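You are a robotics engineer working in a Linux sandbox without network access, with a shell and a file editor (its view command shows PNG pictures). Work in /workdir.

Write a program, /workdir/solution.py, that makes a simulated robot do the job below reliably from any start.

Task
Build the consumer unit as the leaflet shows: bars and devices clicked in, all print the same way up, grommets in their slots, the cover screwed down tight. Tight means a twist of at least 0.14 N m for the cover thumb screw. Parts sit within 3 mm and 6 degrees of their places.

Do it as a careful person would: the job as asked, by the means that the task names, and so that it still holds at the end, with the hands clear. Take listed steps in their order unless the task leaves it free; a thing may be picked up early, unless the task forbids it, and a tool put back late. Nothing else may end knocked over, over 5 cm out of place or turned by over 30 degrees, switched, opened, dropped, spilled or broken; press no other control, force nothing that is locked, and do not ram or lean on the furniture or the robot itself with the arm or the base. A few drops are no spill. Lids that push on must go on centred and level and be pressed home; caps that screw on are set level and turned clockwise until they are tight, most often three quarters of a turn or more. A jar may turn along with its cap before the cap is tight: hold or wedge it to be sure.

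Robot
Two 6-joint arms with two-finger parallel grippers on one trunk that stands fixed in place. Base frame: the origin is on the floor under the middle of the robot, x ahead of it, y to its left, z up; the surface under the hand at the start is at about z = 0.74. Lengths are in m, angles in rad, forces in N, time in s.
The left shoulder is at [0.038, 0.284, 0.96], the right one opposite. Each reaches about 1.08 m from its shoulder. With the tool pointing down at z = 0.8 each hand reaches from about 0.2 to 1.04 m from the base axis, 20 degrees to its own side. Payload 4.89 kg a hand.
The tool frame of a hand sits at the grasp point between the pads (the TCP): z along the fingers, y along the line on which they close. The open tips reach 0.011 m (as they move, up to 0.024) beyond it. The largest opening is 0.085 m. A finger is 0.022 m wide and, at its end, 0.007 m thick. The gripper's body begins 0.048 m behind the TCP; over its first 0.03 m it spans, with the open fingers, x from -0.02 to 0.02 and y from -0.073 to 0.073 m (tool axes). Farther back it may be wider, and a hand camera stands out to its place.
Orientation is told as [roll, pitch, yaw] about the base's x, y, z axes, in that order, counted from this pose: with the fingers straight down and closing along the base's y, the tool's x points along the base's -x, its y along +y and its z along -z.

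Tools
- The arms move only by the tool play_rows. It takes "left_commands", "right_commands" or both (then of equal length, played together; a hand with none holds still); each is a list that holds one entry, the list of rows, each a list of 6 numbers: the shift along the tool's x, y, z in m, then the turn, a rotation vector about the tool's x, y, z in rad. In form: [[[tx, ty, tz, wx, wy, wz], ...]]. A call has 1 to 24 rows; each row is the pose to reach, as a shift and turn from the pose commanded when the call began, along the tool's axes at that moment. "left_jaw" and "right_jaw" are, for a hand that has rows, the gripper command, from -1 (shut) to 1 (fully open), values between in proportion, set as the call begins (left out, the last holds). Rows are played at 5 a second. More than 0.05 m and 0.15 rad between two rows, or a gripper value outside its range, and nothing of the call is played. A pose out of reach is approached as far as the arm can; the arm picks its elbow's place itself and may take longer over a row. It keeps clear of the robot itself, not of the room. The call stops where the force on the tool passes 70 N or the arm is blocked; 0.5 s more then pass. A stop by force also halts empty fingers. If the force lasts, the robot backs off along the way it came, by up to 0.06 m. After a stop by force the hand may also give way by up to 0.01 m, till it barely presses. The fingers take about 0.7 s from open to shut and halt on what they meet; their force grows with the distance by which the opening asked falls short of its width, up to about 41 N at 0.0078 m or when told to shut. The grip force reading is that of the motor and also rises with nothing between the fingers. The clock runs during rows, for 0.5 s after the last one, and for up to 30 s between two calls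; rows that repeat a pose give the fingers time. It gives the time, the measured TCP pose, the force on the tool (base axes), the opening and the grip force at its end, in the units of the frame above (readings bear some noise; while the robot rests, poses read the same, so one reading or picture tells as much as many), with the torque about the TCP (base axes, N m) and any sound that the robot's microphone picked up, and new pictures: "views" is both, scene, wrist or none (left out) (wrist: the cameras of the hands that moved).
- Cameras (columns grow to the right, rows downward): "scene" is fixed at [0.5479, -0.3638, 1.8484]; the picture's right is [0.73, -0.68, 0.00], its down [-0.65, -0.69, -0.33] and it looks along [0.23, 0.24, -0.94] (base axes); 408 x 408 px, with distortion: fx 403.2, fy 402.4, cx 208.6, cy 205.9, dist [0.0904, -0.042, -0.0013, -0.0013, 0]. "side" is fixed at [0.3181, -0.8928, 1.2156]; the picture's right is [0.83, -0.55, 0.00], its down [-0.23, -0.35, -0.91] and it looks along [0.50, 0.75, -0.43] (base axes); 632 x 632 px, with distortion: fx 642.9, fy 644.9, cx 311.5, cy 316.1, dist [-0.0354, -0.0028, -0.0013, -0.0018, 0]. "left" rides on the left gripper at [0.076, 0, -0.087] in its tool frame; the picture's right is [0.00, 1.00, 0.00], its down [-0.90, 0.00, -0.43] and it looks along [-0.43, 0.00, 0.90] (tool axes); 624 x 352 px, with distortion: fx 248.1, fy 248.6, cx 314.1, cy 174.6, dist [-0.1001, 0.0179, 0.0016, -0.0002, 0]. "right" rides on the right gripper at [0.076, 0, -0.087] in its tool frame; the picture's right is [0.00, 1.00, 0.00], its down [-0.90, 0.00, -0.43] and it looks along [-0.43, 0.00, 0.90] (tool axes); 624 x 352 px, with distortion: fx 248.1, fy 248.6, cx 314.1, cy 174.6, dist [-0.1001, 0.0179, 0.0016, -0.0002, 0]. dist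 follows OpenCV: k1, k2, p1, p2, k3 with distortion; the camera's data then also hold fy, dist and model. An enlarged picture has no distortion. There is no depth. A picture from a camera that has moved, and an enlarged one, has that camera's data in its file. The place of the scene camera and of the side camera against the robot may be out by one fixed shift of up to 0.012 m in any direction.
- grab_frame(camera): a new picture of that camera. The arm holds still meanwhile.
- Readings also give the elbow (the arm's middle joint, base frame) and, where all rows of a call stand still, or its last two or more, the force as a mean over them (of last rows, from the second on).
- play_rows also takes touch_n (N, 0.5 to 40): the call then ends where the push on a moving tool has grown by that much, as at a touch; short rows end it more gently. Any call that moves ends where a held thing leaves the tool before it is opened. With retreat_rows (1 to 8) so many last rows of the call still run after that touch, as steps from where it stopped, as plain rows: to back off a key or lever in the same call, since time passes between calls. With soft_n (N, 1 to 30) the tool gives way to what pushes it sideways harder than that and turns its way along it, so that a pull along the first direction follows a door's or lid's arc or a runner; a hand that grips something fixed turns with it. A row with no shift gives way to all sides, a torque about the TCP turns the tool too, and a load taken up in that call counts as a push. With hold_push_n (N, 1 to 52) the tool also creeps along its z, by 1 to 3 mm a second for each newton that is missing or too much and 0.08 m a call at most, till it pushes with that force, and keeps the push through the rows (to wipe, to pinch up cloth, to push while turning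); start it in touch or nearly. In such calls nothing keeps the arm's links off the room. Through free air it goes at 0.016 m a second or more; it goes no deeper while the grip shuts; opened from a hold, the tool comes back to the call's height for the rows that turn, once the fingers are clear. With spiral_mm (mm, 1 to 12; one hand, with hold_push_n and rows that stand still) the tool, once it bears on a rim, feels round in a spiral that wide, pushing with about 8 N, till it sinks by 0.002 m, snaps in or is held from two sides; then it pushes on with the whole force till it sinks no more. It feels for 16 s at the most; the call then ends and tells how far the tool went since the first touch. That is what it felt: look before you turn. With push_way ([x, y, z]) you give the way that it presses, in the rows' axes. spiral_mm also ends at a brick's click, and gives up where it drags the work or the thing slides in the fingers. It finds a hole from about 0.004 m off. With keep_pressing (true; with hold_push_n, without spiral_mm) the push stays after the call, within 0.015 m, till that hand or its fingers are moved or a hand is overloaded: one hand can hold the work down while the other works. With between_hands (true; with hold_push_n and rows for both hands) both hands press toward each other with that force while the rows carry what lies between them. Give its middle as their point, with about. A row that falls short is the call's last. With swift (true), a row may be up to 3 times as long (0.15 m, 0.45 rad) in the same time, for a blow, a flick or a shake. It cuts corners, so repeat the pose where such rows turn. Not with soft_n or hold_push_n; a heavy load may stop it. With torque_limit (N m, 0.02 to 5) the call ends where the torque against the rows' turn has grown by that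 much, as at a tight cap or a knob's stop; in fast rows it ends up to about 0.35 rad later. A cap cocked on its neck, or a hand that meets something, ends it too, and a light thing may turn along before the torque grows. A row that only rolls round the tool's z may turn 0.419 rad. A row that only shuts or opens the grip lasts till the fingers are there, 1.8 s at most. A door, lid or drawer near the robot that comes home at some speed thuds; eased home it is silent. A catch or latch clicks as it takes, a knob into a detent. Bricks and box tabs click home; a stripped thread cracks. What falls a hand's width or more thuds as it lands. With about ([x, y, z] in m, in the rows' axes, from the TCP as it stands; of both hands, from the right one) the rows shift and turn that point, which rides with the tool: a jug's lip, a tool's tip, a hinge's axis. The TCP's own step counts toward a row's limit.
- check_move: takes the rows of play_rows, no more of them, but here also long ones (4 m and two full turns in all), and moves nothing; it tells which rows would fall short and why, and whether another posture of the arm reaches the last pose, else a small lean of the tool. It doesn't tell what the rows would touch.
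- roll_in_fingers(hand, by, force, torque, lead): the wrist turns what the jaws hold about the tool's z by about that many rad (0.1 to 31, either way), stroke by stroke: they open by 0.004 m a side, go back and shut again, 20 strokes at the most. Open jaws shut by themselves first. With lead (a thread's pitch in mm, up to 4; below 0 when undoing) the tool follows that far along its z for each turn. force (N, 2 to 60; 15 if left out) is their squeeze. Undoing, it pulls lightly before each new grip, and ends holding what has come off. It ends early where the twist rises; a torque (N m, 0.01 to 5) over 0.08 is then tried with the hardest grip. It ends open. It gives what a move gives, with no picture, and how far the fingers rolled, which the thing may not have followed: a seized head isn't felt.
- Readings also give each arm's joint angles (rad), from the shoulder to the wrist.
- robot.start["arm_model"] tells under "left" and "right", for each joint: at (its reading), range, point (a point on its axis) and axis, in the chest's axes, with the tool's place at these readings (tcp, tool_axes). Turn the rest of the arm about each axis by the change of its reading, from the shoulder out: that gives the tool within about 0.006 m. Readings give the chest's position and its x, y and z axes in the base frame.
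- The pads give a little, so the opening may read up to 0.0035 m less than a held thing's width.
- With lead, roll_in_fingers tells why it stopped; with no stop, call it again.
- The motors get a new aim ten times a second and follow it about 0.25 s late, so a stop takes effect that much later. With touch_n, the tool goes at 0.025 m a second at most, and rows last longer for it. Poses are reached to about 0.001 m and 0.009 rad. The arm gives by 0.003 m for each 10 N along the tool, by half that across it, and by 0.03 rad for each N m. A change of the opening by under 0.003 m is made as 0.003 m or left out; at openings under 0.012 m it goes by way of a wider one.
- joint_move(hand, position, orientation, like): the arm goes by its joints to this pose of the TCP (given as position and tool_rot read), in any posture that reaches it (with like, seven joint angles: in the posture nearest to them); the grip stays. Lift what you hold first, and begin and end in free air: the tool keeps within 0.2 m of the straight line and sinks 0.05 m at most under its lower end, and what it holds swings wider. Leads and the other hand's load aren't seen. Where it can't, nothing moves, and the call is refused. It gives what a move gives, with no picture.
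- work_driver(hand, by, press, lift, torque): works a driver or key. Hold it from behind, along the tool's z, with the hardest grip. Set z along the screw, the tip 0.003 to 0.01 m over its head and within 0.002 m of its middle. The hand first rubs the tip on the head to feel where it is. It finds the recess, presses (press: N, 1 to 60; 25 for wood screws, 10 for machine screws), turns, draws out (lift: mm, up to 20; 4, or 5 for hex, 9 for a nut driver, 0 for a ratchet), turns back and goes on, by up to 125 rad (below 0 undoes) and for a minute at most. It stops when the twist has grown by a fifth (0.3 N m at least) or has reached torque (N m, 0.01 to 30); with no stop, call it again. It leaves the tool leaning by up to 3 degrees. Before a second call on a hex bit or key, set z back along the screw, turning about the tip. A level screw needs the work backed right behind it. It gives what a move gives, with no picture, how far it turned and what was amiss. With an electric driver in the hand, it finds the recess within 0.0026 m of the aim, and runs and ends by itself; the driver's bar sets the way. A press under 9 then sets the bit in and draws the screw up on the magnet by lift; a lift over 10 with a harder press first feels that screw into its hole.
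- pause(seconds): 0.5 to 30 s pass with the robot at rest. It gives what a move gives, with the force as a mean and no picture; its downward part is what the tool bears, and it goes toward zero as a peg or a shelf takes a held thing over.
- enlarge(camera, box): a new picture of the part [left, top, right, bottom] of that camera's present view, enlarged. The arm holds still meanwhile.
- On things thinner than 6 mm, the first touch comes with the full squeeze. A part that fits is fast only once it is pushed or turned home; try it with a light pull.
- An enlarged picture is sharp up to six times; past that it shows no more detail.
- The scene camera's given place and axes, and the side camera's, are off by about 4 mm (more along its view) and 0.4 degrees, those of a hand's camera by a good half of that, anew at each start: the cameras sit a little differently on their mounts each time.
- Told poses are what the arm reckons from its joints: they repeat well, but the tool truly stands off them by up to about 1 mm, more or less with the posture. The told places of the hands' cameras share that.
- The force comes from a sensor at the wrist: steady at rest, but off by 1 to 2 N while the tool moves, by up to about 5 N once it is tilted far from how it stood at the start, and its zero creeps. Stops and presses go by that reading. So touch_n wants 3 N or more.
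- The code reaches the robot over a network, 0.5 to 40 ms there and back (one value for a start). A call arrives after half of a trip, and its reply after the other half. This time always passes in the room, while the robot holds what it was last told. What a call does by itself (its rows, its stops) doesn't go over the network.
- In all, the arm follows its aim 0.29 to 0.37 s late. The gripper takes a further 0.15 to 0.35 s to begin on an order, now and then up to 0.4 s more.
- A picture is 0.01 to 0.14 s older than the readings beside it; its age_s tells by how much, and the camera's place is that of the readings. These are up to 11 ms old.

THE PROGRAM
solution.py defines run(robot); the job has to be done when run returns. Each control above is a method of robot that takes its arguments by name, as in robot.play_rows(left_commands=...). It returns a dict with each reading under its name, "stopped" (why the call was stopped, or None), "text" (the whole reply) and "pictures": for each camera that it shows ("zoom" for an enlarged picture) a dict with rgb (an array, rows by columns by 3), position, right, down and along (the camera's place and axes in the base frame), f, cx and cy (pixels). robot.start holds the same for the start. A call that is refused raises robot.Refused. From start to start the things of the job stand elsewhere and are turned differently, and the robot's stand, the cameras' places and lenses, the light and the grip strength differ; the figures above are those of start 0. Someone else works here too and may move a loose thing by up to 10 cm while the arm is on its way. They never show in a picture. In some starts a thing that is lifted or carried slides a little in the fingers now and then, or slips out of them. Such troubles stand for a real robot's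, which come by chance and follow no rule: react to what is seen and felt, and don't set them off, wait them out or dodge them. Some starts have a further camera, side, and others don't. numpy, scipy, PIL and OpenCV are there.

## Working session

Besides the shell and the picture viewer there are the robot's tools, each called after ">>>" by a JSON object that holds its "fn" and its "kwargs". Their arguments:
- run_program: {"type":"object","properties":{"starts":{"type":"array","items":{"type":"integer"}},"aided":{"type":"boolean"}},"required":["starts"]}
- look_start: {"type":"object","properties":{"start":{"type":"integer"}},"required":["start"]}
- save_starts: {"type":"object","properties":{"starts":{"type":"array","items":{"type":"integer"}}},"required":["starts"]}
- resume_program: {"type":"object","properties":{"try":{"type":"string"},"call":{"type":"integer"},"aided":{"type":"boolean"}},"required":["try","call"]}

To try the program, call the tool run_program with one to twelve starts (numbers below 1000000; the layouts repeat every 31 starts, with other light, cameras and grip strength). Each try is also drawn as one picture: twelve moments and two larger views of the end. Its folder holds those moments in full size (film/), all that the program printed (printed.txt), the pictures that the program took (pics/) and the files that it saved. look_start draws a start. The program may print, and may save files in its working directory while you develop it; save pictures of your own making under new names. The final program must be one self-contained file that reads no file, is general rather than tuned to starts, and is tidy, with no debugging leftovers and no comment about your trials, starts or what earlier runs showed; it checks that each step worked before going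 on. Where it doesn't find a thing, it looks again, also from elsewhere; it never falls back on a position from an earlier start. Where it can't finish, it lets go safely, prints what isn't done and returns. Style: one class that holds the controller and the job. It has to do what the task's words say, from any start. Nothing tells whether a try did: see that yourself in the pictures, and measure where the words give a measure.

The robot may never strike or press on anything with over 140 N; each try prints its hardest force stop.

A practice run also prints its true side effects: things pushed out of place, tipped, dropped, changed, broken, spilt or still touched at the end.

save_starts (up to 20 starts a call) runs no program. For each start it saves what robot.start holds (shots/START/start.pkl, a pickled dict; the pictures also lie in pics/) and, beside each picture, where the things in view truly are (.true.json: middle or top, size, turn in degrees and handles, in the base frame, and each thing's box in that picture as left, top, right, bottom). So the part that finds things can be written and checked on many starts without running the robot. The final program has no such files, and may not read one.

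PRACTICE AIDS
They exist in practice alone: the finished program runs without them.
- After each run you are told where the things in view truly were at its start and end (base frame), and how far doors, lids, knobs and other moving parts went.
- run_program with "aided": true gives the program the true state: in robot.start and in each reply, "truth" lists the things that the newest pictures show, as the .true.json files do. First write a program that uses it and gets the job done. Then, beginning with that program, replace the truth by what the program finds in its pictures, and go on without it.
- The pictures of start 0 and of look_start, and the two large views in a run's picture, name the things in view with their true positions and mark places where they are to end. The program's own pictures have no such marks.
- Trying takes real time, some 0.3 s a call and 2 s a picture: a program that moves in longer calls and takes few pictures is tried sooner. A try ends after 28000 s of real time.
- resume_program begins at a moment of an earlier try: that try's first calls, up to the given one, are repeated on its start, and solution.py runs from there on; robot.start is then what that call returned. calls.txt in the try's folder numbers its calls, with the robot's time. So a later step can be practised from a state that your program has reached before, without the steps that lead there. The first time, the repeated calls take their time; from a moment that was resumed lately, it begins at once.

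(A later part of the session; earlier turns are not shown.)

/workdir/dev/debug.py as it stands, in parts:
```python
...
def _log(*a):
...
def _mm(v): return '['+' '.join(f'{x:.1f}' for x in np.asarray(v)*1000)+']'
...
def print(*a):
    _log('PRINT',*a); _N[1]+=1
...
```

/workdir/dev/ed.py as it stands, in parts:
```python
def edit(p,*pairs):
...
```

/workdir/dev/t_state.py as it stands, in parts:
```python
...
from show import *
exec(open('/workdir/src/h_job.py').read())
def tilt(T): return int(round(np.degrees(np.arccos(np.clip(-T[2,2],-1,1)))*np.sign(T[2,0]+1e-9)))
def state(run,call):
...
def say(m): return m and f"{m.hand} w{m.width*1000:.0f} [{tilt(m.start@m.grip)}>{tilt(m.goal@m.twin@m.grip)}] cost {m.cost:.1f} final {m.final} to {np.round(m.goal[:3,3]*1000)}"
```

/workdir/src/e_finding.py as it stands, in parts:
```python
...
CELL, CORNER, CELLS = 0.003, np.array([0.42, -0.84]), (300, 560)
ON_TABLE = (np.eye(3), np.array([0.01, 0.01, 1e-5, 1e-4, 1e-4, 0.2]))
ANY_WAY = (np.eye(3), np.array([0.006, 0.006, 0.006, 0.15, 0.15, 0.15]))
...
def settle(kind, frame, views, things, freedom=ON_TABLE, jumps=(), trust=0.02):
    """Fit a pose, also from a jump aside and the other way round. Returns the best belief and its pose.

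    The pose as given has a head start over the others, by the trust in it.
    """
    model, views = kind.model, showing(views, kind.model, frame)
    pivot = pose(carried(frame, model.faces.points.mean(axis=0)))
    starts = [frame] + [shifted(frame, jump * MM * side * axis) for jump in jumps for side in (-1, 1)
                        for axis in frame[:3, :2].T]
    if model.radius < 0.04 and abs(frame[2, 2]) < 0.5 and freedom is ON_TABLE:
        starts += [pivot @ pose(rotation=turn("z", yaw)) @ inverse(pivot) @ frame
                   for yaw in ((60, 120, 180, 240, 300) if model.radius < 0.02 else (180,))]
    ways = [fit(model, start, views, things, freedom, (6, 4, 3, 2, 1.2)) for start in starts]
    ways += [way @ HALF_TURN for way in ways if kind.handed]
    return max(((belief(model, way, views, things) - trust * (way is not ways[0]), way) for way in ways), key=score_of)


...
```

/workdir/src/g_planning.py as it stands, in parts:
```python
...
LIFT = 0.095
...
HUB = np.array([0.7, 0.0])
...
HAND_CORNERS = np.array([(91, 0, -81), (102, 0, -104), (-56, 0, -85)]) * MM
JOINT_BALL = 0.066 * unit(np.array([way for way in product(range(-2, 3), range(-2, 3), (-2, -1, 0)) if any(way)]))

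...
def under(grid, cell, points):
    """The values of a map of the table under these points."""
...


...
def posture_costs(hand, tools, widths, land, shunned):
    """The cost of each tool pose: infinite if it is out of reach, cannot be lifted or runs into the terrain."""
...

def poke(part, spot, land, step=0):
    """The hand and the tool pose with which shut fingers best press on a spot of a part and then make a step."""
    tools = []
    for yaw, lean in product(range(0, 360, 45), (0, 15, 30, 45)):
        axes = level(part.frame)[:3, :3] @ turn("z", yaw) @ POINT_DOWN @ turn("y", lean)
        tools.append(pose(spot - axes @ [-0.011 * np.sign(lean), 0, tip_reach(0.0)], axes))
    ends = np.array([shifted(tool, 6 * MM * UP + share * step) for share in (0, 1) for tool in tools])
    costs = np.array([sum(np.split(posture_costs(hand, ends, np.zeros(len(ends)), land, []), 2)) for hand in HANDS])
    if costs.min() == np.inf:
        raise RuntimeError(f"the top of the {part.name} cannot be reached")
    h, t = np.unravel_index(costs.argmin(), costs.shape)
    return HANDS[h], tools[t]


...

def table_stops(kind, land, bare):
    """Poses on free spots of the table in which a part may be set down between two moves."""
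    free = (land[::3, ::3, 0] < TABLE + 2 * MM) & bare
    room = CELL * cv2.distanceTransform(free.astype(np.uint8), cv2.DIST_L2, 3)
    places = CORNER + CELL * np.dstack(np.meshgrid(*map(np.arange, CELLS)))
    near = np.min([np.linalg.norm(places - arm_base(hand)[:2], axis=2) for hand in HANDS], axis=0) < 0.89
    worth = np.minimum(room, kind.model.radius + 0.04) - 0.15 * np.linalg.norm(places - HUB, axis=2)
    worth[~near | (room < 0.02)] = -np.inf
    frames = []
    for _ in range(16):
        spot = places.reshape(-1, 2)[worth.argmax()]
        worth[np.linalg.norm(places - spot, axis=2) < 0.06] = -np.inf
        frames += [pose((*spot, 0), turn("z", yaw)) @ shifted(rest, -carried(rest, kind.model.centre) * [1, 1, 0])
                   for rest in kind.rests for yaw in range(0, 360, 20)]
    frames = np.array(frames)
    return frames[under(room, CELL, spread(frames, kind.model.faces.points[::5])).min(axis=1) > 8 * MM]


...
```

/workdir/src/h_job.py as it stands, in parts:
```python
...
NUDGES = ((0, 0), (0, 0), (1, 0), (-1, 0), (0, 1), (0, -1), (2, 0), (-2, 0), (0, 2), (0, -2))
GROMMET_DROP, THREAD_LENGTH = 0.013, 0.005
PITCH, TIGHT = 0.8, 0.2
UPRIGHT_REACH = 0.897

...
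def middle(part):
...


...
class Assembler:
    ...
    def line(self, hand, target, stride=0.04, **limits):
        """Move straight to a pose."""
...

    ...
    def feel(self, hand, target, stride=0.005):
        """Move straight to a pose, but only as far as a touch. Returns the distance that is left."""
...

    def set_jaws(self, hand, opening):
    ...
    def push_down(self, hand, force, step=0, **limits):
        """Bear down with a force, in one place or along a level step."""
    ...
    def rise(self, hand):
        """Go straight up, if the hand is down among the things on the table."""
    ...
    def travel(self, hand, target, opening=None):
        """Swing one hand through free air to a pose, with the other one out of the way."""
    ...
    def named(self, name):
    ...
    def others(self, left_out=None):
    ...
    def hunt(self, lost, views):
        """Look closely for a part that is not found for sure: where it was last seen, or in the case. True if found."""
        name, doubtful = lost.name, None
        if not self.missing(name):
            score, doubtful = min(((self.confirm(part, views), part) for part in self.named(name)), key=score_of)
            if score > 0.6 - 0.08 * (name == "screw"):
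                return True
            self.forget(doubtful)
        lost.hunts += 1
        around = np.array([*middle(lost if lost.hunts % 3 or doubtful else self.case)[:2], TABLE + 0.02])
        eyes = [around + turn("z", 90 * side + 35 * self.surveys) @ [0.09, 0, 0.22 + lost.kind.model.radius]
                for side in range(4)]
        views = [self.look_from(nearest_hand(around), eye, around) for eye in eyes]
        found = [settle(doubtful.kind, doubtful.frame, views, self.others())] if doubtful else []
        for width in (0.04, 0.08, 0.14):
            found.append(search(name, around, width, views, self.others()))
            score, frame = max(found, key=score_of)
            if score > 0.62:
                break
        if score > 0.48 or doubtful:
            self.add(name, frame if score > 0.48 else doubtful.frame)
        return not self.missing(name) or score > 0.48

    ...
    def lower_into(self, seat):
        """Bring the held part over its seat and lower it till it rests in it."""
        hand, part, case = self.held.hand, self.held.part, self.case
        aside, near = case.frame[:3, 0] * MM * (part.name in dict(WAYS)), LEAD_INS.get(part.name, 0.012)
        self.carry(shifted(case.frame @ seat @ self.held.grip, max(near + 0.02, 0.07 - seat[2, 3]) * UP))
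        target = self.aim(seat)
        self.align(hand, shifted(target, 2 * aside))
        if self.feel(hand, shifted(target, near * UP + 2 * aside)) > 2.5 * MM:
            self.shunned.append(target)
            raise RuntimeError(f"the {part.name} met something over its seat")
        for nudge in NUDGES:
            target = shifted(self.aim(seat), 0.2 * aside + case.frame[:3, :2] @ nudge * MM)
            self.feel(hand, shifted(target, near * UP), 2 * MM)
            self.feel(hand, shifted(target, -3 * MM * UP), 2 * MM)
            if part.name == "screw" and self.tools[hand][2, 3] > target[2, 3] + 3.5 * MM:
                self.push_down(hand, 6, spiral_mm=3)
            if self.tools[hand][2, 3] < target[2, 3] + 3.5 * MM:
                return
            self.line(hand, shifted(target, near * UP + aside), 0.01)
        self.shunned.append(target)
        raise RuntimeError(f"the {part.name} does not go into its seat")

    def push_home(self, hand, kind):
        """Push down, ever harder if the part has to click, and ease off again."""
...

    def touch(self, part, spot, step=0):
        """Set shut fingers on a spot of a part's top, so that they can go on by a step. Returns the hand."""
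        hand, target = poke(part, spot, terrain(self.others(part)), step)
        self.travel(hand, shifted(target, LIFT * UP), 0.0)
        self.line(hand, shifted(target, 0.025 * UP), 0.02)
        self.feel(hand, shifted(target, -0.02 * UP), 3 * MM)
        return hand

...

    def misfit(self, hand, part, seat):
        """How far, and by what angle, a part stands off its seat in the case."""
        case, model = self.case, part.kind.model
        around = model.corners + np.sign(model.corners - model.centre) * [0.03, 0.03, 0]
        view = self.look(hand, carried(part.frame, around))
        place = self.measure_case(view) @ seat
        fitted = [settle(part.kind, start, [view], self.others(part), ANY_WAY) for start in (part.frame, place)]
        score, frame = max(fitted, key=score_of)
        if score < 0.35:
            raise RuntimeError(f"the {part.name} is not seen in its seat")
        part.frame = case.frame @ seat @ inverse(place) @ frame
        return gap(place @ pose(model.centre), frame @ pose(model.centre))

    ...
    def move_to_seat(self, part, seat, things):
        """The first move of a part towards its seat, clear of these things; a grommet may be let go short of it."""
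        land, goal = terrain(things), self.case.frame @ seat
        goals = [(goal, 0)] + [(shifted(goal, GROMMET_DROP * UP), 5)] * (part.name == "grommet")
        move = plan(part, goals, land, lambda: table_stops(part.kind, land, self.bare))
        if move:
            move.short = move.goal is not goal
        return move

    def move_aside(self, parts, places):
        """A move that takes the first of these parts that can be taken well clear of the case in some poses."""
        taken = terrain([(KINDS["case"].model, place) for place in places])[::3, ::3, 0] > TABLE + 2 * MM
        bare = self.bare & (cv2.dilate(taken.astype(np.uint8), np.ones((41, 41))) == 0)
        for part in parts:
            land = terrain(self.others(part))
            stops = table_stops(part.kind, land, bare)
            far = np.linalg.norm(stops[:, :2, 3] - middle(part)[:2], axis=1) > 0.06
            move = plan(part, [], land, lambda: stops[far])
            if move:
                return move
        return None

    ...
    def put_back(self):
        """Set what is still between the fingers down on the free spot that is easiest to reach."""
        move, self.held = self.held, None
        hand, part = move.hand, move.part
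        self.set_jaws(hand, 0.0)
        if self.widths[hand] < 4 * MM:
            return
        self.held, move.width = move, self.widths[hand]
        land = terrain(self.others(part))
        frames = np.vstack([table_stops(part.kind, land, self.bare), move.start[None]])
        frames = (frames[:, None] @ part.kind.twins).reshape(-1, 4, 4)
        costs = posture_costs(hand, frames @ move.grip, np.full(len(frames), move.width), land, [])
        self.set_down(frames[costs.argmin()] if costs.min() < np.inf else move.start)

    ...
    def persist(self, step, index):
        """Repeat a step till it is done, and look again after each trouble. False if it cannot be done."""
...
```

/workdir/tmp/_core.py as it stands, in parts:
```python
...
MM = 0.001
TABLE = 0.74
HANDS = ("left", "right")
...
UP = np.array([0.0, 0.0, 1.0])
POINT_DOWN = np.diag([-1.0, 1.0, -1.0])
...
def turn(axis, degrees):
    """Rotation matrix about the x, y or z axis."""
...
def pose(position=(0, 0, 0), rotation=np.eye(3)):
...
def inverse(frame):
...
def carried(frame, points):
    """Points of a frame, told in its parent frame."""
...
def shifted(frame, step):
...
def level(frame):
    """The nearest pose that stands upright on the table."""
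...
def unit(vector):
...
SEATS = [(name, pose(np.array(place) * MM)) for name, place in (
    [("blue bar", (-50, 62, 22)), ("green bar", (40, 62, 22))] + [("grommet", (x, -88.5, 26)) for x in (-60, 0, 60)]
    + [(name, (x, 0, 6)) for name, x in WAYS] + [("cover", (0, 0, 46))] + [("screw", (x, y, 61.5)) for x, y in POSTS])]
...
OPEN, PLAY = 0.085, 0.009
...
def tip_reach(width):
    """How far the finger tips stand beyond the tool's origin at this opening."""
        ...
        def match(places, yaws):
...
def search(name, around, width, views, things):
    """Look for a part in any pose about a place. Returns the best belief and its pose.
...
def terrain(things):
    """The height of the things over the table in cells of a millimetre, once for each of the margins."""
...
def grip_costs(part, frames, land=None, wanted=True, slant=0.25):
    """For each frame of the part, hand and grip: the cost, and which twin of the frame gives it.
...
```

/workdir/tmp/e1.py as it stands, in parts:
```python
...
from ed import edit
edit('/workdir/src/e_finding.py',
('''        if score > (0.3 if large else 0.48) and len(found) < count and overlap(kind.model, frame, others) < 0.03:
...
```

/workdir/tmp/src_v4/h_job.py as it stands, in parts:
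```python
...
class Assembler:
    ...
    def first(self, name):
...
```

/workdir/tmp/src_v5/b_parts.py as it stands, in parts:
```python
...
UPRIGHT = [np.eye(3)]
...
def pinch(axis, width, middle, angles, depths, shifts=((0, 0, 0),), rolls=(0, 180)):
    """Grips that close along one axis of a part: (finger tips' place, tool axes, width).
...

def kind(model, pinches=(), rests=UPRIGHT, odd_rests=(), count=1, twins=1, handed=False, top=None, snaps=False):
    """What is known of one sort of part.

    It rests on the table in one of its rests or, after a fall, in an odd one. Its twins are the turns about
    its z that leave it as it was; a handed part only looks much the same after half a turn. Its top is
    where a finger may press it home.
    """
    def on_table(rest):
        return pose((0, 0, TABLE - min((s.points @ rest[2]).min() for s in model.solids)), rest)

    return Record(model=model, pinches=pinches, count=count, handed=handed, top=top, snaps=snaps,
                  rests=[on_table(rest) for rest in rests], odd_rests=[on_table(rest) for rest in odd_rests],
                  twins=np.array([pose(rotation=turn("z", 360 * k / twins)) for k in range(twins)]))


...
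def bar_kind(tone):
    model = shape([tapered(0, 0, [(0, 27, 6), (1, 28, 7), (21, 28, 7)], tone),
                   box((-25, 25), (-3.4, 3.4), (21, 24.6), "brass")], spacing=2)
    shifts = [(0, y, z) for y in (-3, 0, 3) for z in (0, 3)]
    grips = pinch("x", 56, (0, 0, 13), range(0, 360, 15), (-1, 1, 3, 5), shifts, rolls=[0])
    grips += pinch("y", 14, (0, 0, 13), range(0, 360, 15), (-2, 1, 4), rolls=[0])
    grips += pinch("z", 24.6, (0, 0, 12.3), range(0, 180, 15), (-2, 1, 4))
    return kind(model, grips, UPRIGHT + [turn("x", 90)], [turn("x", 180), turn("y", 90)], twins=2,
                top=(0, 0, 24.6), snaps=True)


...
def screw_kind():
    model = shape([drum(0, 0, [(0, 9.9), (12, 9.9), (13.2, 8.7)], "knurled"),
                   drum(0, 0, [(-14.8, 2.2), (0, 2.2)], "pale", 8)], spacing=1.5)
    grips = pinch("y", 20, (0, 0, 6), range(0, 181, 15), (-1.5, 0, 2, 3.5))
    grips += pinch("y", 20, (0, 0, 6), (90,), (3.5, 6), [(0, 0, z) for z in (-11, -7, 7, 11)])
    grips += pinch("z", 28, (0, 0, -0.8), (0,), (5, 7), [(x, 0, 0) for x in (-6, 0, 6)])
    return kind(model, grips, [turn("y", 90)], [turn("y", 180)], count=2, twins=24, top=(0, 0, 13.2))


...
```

```bash
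cd /workdir && sed -n 150,180p runs/021_start64/log.txt | cut -c1-150; grep -E "PRINT|hunt|move|draw_out" runs/021_start68/log.txt | sed -n '/^ *10[2-9][0-9]/,$p' | head -12 | cut -c1-200; for r in 012 017 019; do grep -h "slipped in" runs/${r}_*/log.txt | sed 's/.*: the //'; done | sort | uniq -c
```

```text
 472    845 move grommet left w 12 tilt 60 > -30 cost 5.8 final from [816.2 338.9 756.0] tip [2.5 0.0 11.7]
 475    859  confirm #146 grommet 0.74 
 478    863  confirm #147 grommet 0.73 
 481    869  grasp True w 0.0123 F [1.3, 0.9, 2.2]
 484    876  held #148 0.58 [0.3 0.4 0.2][0.0 -0.1 -0.1]
 484    876  case #148 0.75 445 [0.6 0.6 0.1][-0.0 0.0 -0.0]
 487    879  held #149 0.57 [0.4 -0.3 -0.1][-0.1 0.0 0.1]
 487    879  case #149 0.73 337 [-0.2 -0.2 0.2][-0.0 -0.0 -0.0]
 490    886  feel calls 2 off [-0.0 -0.2 6.7] F [0.6, -0.4, 0.1]
 492    888  held #150 0.6 [0.3 0.2 -0.3][-0.1 -0.1 -0.0]
 492    888  case #150 0.73 339 [-0.2 0.4 -0.1][-0.0 -0.0 -0.0]
 495    892  feel calls 2 off [0.1 0.3 30.9] F [0.4, 0.2, -0.2]
 497    893  held #151 0.59 [0.4 0.1 -0.1][-0.0 -0.0 -0.0]
 497    893  case #151 0.72 336 [0.1 -0.0 0.1][-0.0 -0.0 0.0]
 500    897  feel calls 2 off [0.1 -0.3 30.7] F [0.8, -0.4, 0.3]
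 502    898  held #152 0.6 [0.3 0.2 -0.1][-0.0 0.0 -0.0]
 502    898  case #152 0.72 338 [0.1 0.1 -0.2][-0.0 0.0 0.0]
 505    902  feel calls 2 off [-0.0 0.4 30.7] F [0.8, 0.2, 0.0]
 507    904  held #153 0.6 [0.3 0.1 -0.1][-0.0 -0.0 -0.0]
 507    904  case #153 0.73 333 [-0.0 0.0 0.1][-0.0 -0.0 0.0]
 510    908  feel calls 2 off [0.1 -0.5 30.4] F [0.5, -0.3, 0.2]
 512    909  held #154 0.64 [0.3 0.0 -0.0][-0.0 0.1 0.0]
 512    909  case #154 0.71 333 [0.1 -0.1 0.0][-0.0 -0.0 0.0]
 515    913  feel calls 2 off [0.5 0.1 30.5] F [0.4, -0.2, 0.1]
 517    914  held #155 0.6 [-0.0 -0.1 -0.4][-0.0 -0.2 0.0]
 517    914  case #155 0.71 374 [0.0 0.3 -0.2][-0.0 0.0 0.0]
 520    921  feel calls 2 off [-0.3 0.2 6.4] F [0.5, -0.4, 0.8]
 521    923  push 8  [0.1 0.2 -0.1] F [-1.8, -0.1, 8.1] w 0.0123
 525    928  case #156 0.82 331 [0.1 -0.5 -0.0][-0.0 0.0 0.0]
 525    928  misfit [1.7 0.2 1.8][-0.5 -0.4 -0.2] snapped False
 525    928 ==  5 isolator real 926
1020   1884  hunt #282..282 screw last [818.4 308.0 768.2] True 1 s ['[735.5 -300.3 749.9][119.0 16.3 -119.0]', '[753.4 284.5 749.9][49.5 79.8 -49.5]']
1020   1884 move screw right w 20 tilt -45 > 45 cost 17.2 final from [735.5 -300.3 749.9] tip [1.1 0.0 7.1]
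1061   2106  draw_out screw at [753.0 285.2 749.9]
1068   2126 PRINT Looking again: there was no way to take the screw.
1099   2166  hunt #305..305 screw last [803.0 285.2 749.9] True 1 s ['[762.7 287.1 749.9][57.6 76.0 -57.6]']
1099   2166 move screw left w 28 tilt 0 > 30 cost 31.0  from [762.7 287.1 749.9] tip [-6.0 5.0 -0.8]
1111   2196 PRINT Looking again: the screw slipped in the fingers.
1144   2240  hunt #321..321 screw last [775.1 75.5 836.7] True 0 s ['[688.2 217.1 753.2][-54.7 171.5 -0.0]']
1144   2240  draw_out screw at [688.2 217.1 754.0]
1151   2273 PRINT Looking again: there was no way to take the screw.
1184   2327  hunt #335..335 screw last [696.9 167.9 754.0] True 0 s ['[688.5 214.9 753.2][-100.8 -149.1 -0.0]']
1184   2327  draw_out screw at [688.5 214.9 754.0]
      5 blank slipped in the fingers.
      2 blue breaker slipped in the fingers.
      2 green bar slipped in the fingers.
      3 green breaker slipped in the fingers.
      2 grommet slipped in the fingers.
      1 isolator slipped in the fingers.
      2 red breaker slipped in the fingers.
      6 screw slipped in the fingers.
      1 yellow breaker slipped in the fingers.
```

```bash
cd /workdir && cat > tmp/x4.py <<'E'
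import re,glob,collections,numpy as np
R=collections.defaultdict(list)
for f in glob.glob('/workdir/runs/0[12][0179]_*/log.txt'):
    name=None; last=None
    for l in open(f):
        m=re.match(r'\s*\d+\s+\d+ move (.*?) (left|right)',l)
        if m: name=m[1].split()[-1]; last=None
        m=re.search(r'feel calls \d+ off \[(.*?)\]',l)
        if m: last=float(m[1].split()[2])-3
        if ' held ' in l: last=-1.5
        if re.search(r' push (8|20) ',l) and last is not None: R[name].append(last); last=None
        m=re.search(r'misfit \[(.*?)\]',l)
        if m and name in('grommet','cover'): R[name+' misfit z'].append(float(m[1].split()[2]))
for n,r in R.items(): print(n,len(r),np.percentile(r,[0,5,50,90,95,98,100]).round(1), sorted(np.round(r,1))[-6:] if 'gromm' in n or 'cover' in n else '')
E
python3 tmp/x4.py | sed 's/np.float64//g'; python3 dev/show.py 021_start64 147 156 -raw; cat > tmp/x3.py <<'E'
import sys; sys.path.insert(0,'/workdir/dev')
from t_state import *
for run,call,i in (('021_start68',1061,17),):
    a=state(run,call); print([(p.name,np.round(middle(p)*1000)) for p in a.parts])
    for p in a.named('screw'):
        land=terrain(a.others(p)); (st,),_=grip_costs(p,[p.frame],land); (s2,),_=grip_costs(p,[p.frame])
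        print(run,np.round(middle(p)*1000),round(p.frame[2,2],2),'grips',np.isfinite(st).sum(),np.isfinite(s2).sum(),say(a.move_to_seat(p,SEATS[i][1],a.others(p))))
E
python3 tmp/x3.py
```

```text
bar 84 [0.3 0.7 1.3 1.8 1.9 2.1 3.4] 
grommet 123 [-1.5 -1.4 -0.5  0.1  0.2  0.4  3.4] [(0.3), (0.3), (0.3), (0.4), (2.8), (3.4)]
grommet misfit z 125 [-1.5 -1.1 -0.1  0.9  1.1  1.4  2.1] [(1.2), (1.3), (1.3), (1.5), (1.8), (2.1)]
isolator 40 [ 0.4  0.9  1.3  1.8  2.   5.1 15.8] 
RCD 40 [0.8 0.9 1.3 1.6 1.7 1.9 2. ] 
breaker 244 [ 0.7  0.9  1.2  1.6  1.8 15.3 16.7] 
blank 78 [0.7 0.9 1.2 1.5 1.6 2.  2.6] 
cover 32 [-0.3 -0.2  0.3  2.9  8.9 16.4 17. ] [(2.7), (2.9), (2.9), (3.1), (16.1), (17.0)]
cover misfit z 32 [-0.5 -0.   0.4  0.7  0.7  1.2  2.1] [(0.6), (0.6), (0.7), (0.7), (0.7), (2.1)]
screw 56 [-1.5 -1.5 -0.4 16.2 16.9 17.9 18.5] 
[('leaflet', array([1130.,  196.,  878.])), ('stand', array([730., 255., 749.])), ('case', array([823.,  54., 780.])), ('screw', array([753., 285., 750.]))]
021_start68 [753. 285. 750.] -0.0 grips 0 80 None
```

View /workdir/tmp/v.png

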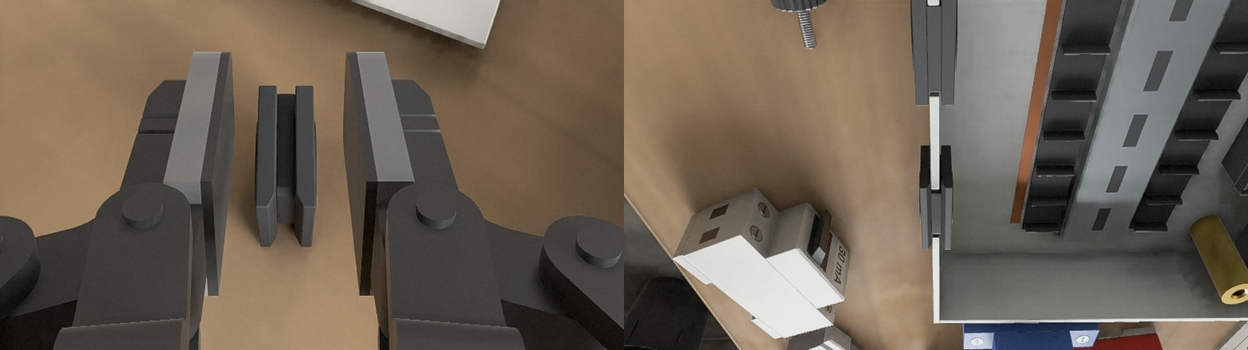

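```bash
cd /workdir && cp -r src tmp/src_v6 && cat > tmp/e2.py <<'E'
import sys; sys.path.insert(0,'/workdir/dev')
from ed import edit
edit('/workdir/src/b_parts.py',
('''def kind(model, pinches=(), rests=UPRIGHT, odd_rests=(), count=1, twins=1, handed=False, top=None, snaps=False):
    """What is known of one sort of part.

    It rests on the table in one of its rests or, after a fall, in an odd one. Its twins are the turns about
    its z that leave it as it was; a handed part only looks much the same after half a turn. Its top is
    where a finger may press it home.
    """''','''def kind(model, pinches=(), rests=UPRIGHT, odd_rests=(), count=1, twins=1, handed=False, top=None, snaps=False,
         mistaken=()):
    """What is known of one sort of part.

    It rests on the table in one of its rests or, after a fall, in an odd one. Its twins are the turns about
    its z that leave it as it was; a handed part only looks much the same after half a turn. Its top is
    where a finger may press it home. Lying on its side, its heading may be mistaken by some angles.
    """'''),
('''top=top, snaps=snaps,
''','''top=top, snaps=snaps, mistaken=mistaken,
'''),
('''top=(0, 0, 24.6), snaps=True)''','''top=(0, 0, 24.6), snaps=True, mistaken=[180])'''),
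('''    grips += pinch("z", 28, (0, 0, -0.8)''','''    grips += pinch("y", 20, (0, 0, 3), (135,), (-0.5,))
    grips += pinch("y", 20, (0, 0, 7), (150, 165, 180), (-2, 1), [(x, 0, 0) for x in (-7, -4, 4, 7)])
    grips += pinch("z", 28, (0, 0, -0.8)'''),
('''twins=24, top=(0, 0, 13.2))''','''twins=24, top=(0, 0, 13.2),
                mistaken=range(60, 360, 60))'''))
edit('/workdir/src/e_finding.py',
('''    if model.radius < 0.04 and abs(frame[2, 2]) < 0.5 and freedom is ON_TABLE:
        starts += [pivot @ pose(rotation=turn("z", yaw)) @ inverse(pivot) @ frame
                   for yaw in ((60, 120, 180, 240, 300) if model.radius < 0.02 else (180,))]
''','''    if abs(frame[2, 2]) < 0.5 and freedom is ON_TABLE:
        starts += [pivot @ pose(rotation=turn("z", yaw)) @ inverse(pivot) @ frame for yaw in kind.mistaken]
'''))
edit('/workdir/src/g_planning.py',
('''JOINT_BALL =''','''LEANS = np.array([turn("z", yaw) @ POINT_DOWN @ turn("y", lean) for yaw in range(0, 360, 45) for lean in (0, 15, 30, 45)])
JOINT_BALL ='''),
(('def poke(','def table_stops('),'''def poke(tips, checks):
    """The best hand and tool pose for shut fingers, from some poses of their tips, or None.

    Each check is a shift and a terrain that the hand has to be clear of after it.
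    """
    tools = np.array(tips) @ pose((0, 0, -tip_reach(0.0)))
    costs = np.array([sum(posture_costs(hand, tools + (pose(shift) - np.eye(4)), np.zeros(len(tools)), land, [])
                          for shift, land in checks) for hand in HANDS])
    h, t = np.unravel_index(costs.argmin(), costs.shape)
    return (HANDS[h], tools[t]) if costs.min() < np.inf else None


def poke_on(part, spot, land, step=0):
    """A poke that sets the fingers' lowest edge on a spot of a part, so that they can go on by a step."""
    tips = [pose(spot - 0.011 * np.sign(axes[2, 0].round(3)) * axes[:, 0], axes)
            for axes in level(part.frame)[:3, :3] @ LEANS]
    return poke(tips, [(6 * MM * UP + share * step, land) for share in (0, 1)])


def poke_behind(part, step, before, after):
    """A poke that sets the fingers low behind a part, so that a step pushes it; the terrain with and without it."""
    points = carried(part.frame, part.kind.model.faces.points)
    way = turn("z", np.degrees(np.arctan2(step[1], step[0])))
    local = points @ way
    back = np.array([local[:, 0].min(), local[:, 1].mean(), local[:, 2].min() + 4 * MM])
    tips = [pose(way @ (back + [-apart, aside, 0.011 * abs(axes[2, 0])]), axes)
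            for axes in way @ LEANS for apart in (0.012, 0.02) for aside in (-5 * MM, 0, 5 * MM)]
    return poke(tips, [(0 * step, before), (step / 2, after), (step, after)])


def ways_out(part, land, bench):
    """Level steps that take a part away from what stands around it, to where it can be gripped; the best first."""
    steps = np.array([turn("z", yaw) @ [length, 0, 0] for yaw in range(0, 360, 15) for length in (0.025, 0.05, 0.08)])
    points = carried(part.frame, part.kind.model.faces.points[::5])
    swept = points + steps[:, None, None] * np.linspace(0.125, 1, 8)[:, None, None]
    blocked = (under(land[..., 0], MM, swept) > swept[..., 2] + 3 * MM).mean(axis=(1, 2))
    crowded = cv2.GaussianBlur(land[::3, ::3, 0] - TABLE + 0.5 * (bench == 0), (0, 0), 12)
    ends = points.mean(axis=0) + steps
    grips = grip_costs(part, [shifted(part.frame, step) for step in steps], land)[0].min(axis=(1, 2))
    return steps[np.argsort(0.5 * blocked + under(crowded, CELL, ends) + 0.005 * grips.clip(0, 10)
                            + 0.05 * np.linalg.norm(ends[:, :2] - HUB, axis=1))]


'''),
('''def table_stops(kind, land, bare):
    """Poses on free spots of the table in which a part may be set down between two moves."""
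''','''def table_stops(part, land, bare):
    """Poses on free spots of the table in which a part may be set down between two moves."""
    kind = part.kind
    rests = kind.rests + [rest for rest in kind.odd_rests if rest[2, :3] @ part.frame[2, :3] > 0.8]
'''),
('''for rest in kind.rests for yaw in range(0, 360, 20)]''','''for rest in rests for yaw in range(0, 360, 20)]'''))
edit('/workdir/src/h_job.py',
('''GROMMET_DROP, THREAD_LENGTH = 0.013, 0.005
''','''GROMMET_DROP, THREAD_LENGTH = 0.013, 0.005
GROMMET_FLIP = pose((0, 0, 0.028), turn("y", 180))
'''),
('''            if score > 0.6 - 0.08 * (name == "screw"):
                return True
''','''            propped, frame = settle(doubtful.kind, doubtful.frame, views, self.others(doubtful), ANY_WAY)
            if score > 0.6 - 0.08 * (name == "screw") and propped < score + 0.1:
                return True
            doubtful.frame = frame if propped > score + 0.1 else doubtful.frame
'''),
('''            if self.tools[hand][2, 3] < target[2, 3] + 3.5 * MM:
                return
            self.line(hand, shifted(target, near * UP + aside), 0.01)
''','''            proud = self.tools[hand][2, 3] - target[2, 3]
            if proud < (1.8 if part.name == "grommet" else 3.5) * MM:
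                return
            self.line(hand, shifted(target, near * UP + aside), 0.01)
            if part.name == "grommet" and proud < 5.5 * MM:
                self.held.grip, self.held.start = GROMMET_FLIP @ self.held.grip, self.held.start @ GROMMET_FLIP
                raise RuntimeError("the grommet is upside down")
'''),
(('    def touch(','    def misfit('),'''    def touch(self, place, depth):
        """Lower shut fingers as a poke has it, till they touch or pass it by a depth. Returns the hand."""
        if not place:
            raise RuntimeError("the finger tips cannot reach the part")
        hand, target = place
        self.travel(hand, shifted(target, LIFT * UP), 0.0)
        self.line(hand, shifted(target, 0.025 * UP), 0.02)
        self.feel(hand, shifted(target, -depth * UP), 3 * MM)
        return hand

    def press(self, part):
        """Press a part that stands in its seat home. Returns the hand that did it."""
        spot = carried(part.frame, np.array(part.kind.top) * MM)
        hand = self.touch(poke_on(part, spot, terrain(self.others(part))), 0.02)
        self.push_home(hand, part.kind)
        self.line(hand, shifted(self.tools[hand], LIFT * UP), 0.015)
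        self.set_jaws(hand, OPEN)
        return hand

    def draw_out(self, part):
        """Bring a part that cannot be gripped into the open: push it from behind, or draw it under the finger tips."""
        before, after = terrain(self.others()), terrain(self.others(part))
        steps = ways_out(part, after, self.bench)
        for step in steps[:20]:
            place = poke_behind(part, step, before, after)
            if place:
                hand = self.touch(place, 0)
                self.feel(hand, shifted(self.tools[hand], step + 5 * MM * unit(step)), 4 * MM)
                break
        else:
            step, points = steps[0], carried(part.frame, part.kind.model.faces.points)
            spot = points[(points[:, 2] - 0.5 * np.linalg.norm((points - middle(part))[:, :2], axis=1)).argmax()]
            hand = self.touch(poke_on(part, spot, after, step), 0.02)
            self.push_down(hand, 3, step)
        part.frame = shifted(part.frame, step)
        self.rise(hand)

'''),
('lambda: table_stops(part.kind, land, self.bare))','lambda: table_stops(part, land, self.bare))'),
('stops = table_stops(part.kind, land, bare)','stops = table_stops(part, land, bare)'),
('np.vstack([table_stops(part.kind, land, self.bare)','np.vstack([table_stops(part, land, self.bare)'))
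E
python3 tmp/e2.py && cat > tmp/x3.py <<'E'
import sys; sys.path.insert(0,'/workdir/dev')
from t_state import *
for run,call,i in (('021_start63',810,17),('021_start62',806,16),('021_start69',914,17),('021_start73',939,17),('021_start67',901,16),('021_start68',1061,17)):
    a=state(run,call)
    for p in a.named('screw'):
        t=time.time(); land=terrain(a.others(p)); (st,),_=grip_costs(p,[p.frame],land); m=a.move_to_seat(p,SEATS[i][1],a.others(p))
        print(run,np.round(middle(p)*1000),round(p.frame[2,2],2),'grips',np.isfinite(st).sum(),say(m),m and np.round(carried(m.grip,[0,0,tip_reach(.02)])*1000,1),round(time.time()-t))
        if not m:
            t=time.time(); steps=ways_out(p,land,a.bench); t1=time.time()-t; bef=terrain(a.others())
            for k,s in enumerate(steps[:20]):
                pl=poke_behind(p,s,bef,land)
                if pl: print('   rake',k,np.round(s*1000),pl[0],tilt(pl[1]),np.round(carried(pl[1],[0,0,tip_reach(0)])*1000),round(t1),round(time.time()-t)); break
            else: print('   no rake',np.round(steps[:5]*1000).tolist(),round(time.time()-t))
E
python3 tmp/x3.py
```

```text
021_start63 [818. 414. 754.] -1.0 grips 58 left w20 [-30>60] cost 34.0 final False to [705. 263. 750.] [5.  0.  5.3] 3
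021_start62 [703.  94. 750.] 0.0 grips 0 None None 0
   rake 0 [ 0. 80.  0.] left 0 [710.  61. 744.] 1 2
021_start62 [805. 138. 753.] -1.0 grips 4 left w20 [17>15] cost 50.4 final False to [639.  42. 753.] [7.5 0.  5.1] 8
021_start69 [ 962. -131.  754.] -1.0 grips 4 right w20 [-15>-15] cost 47.1 final False to [ 672. -243.  753.] [-7.3  0.   8. ] 9
021_start73 [756. 301. 754.] -1.0 grips 70 left w20 [-30>60] cost 34.0 final False to [702. 266. 750.] [5.  0.  5.3] 4
021_start67 [781. 176. 754.] -1.0 grips 26 left w20 [-30>60] cost 34.3 final False to [ 702. -271.  750.] [5.  0.  5.3] 4
021_start67 [756. 120. 810.] -1.0 grips 78 right w20 [-30>60] cost 36.2 final False to [ 675. -137.  750.] [5.  0.  5.3] 5
021_start68 [753. 285. 750.] -0.0 grips 0 None None 0
   no rake [[50.0, 0.0, 0.0], [48.0, -13.0, 0.0], [80.0, 0.0, 0.0], [48.0, 13.0, 0.0], [77.0, -21.0, 0.0]] 3
```

```bash
cd /workdir && sed -i 's/for step in steps\[:20\]:/for step in steps[:40]:/' src/h_job.py && sed -i "s/steps\[:20\]/steps[:40]/; s/in (('021_start63'.*('021_start68',1061,17)):/in (('021_start68',1061,17),):/" tmp/x3.py && python3 tmp/x3.py && cat > dev/stress2.py <<'E'
def _stress2(a):
    import random
    f=a.follow; done={}; limit={'screw':3,'cover':1,'grommet':2}
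    def follow(hand,path,opening=None,**k):
        if a.held and len(path)>2 and not k and sys._getframe(1).f_code.co_name=='run_route' and not a.unsure and a.held.final:
            name=a.held.part.name; key=(name,len(a.seated))
            if done.get(key,0)<limit.get(name,0)-(name=='grommet' and len(a.seated)>0):
                done[key]=done.get(key,0)+1; cut=min(len(path)-1,random.randrange(1,int(len(path)*1.1)))
                f(hand,path[:cut]); _log('INJECT',name,cut,len(path),_mm(middle(a.held.part)))
                return f(hand,path[cut:cut+3]+[path[min(cut+2,len(path)-1)]]*2,a.widths[hand]+0.008)
        return f(hand,path,opening,**k)
    a.follow=follow
    for index in (2,3,4,15,16,17):
        name=SEATS[index][0]
        steps=([a.take_stock] if index==2 else [a.draw_case_near] if index==15 else [])+[a.advance]
        if not all(a.persist(step,index) for step in steps): print('Not done:',name); break
import sys
def _EXP(a): _stress2(a)
E
python3 dev/build.py dev - 0 dev/stress2.py; QUIET=1 LATE=1 timeout 400 python3 dev/t_plan.py 0 3 | cut -c1-200
```

```text
021_start68 [753. 285. 750.] -0.0 grips 0 None None 1
   rake 26 [ 0. 80.  0.] left 0 [761. 249. 744.] 1 3
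2046 lines
('cover', True) 2 rows 23 27 low med/max [ 92. 106.] 106 extra end 0 0 unreached 0.0 close 0.0 xback 0 0.08
('screw', False) 2 rows 22 30 low med/max [23. 32.] 32 extra end 14 14 unreached 0.0 close 0.0 xback 0 0.08
('screw', True) 4 rows 41 52 low med/max [30. 83.] 83 extra end 0 0 unreached 0.0 close 0.0 xback 0 0.08
```

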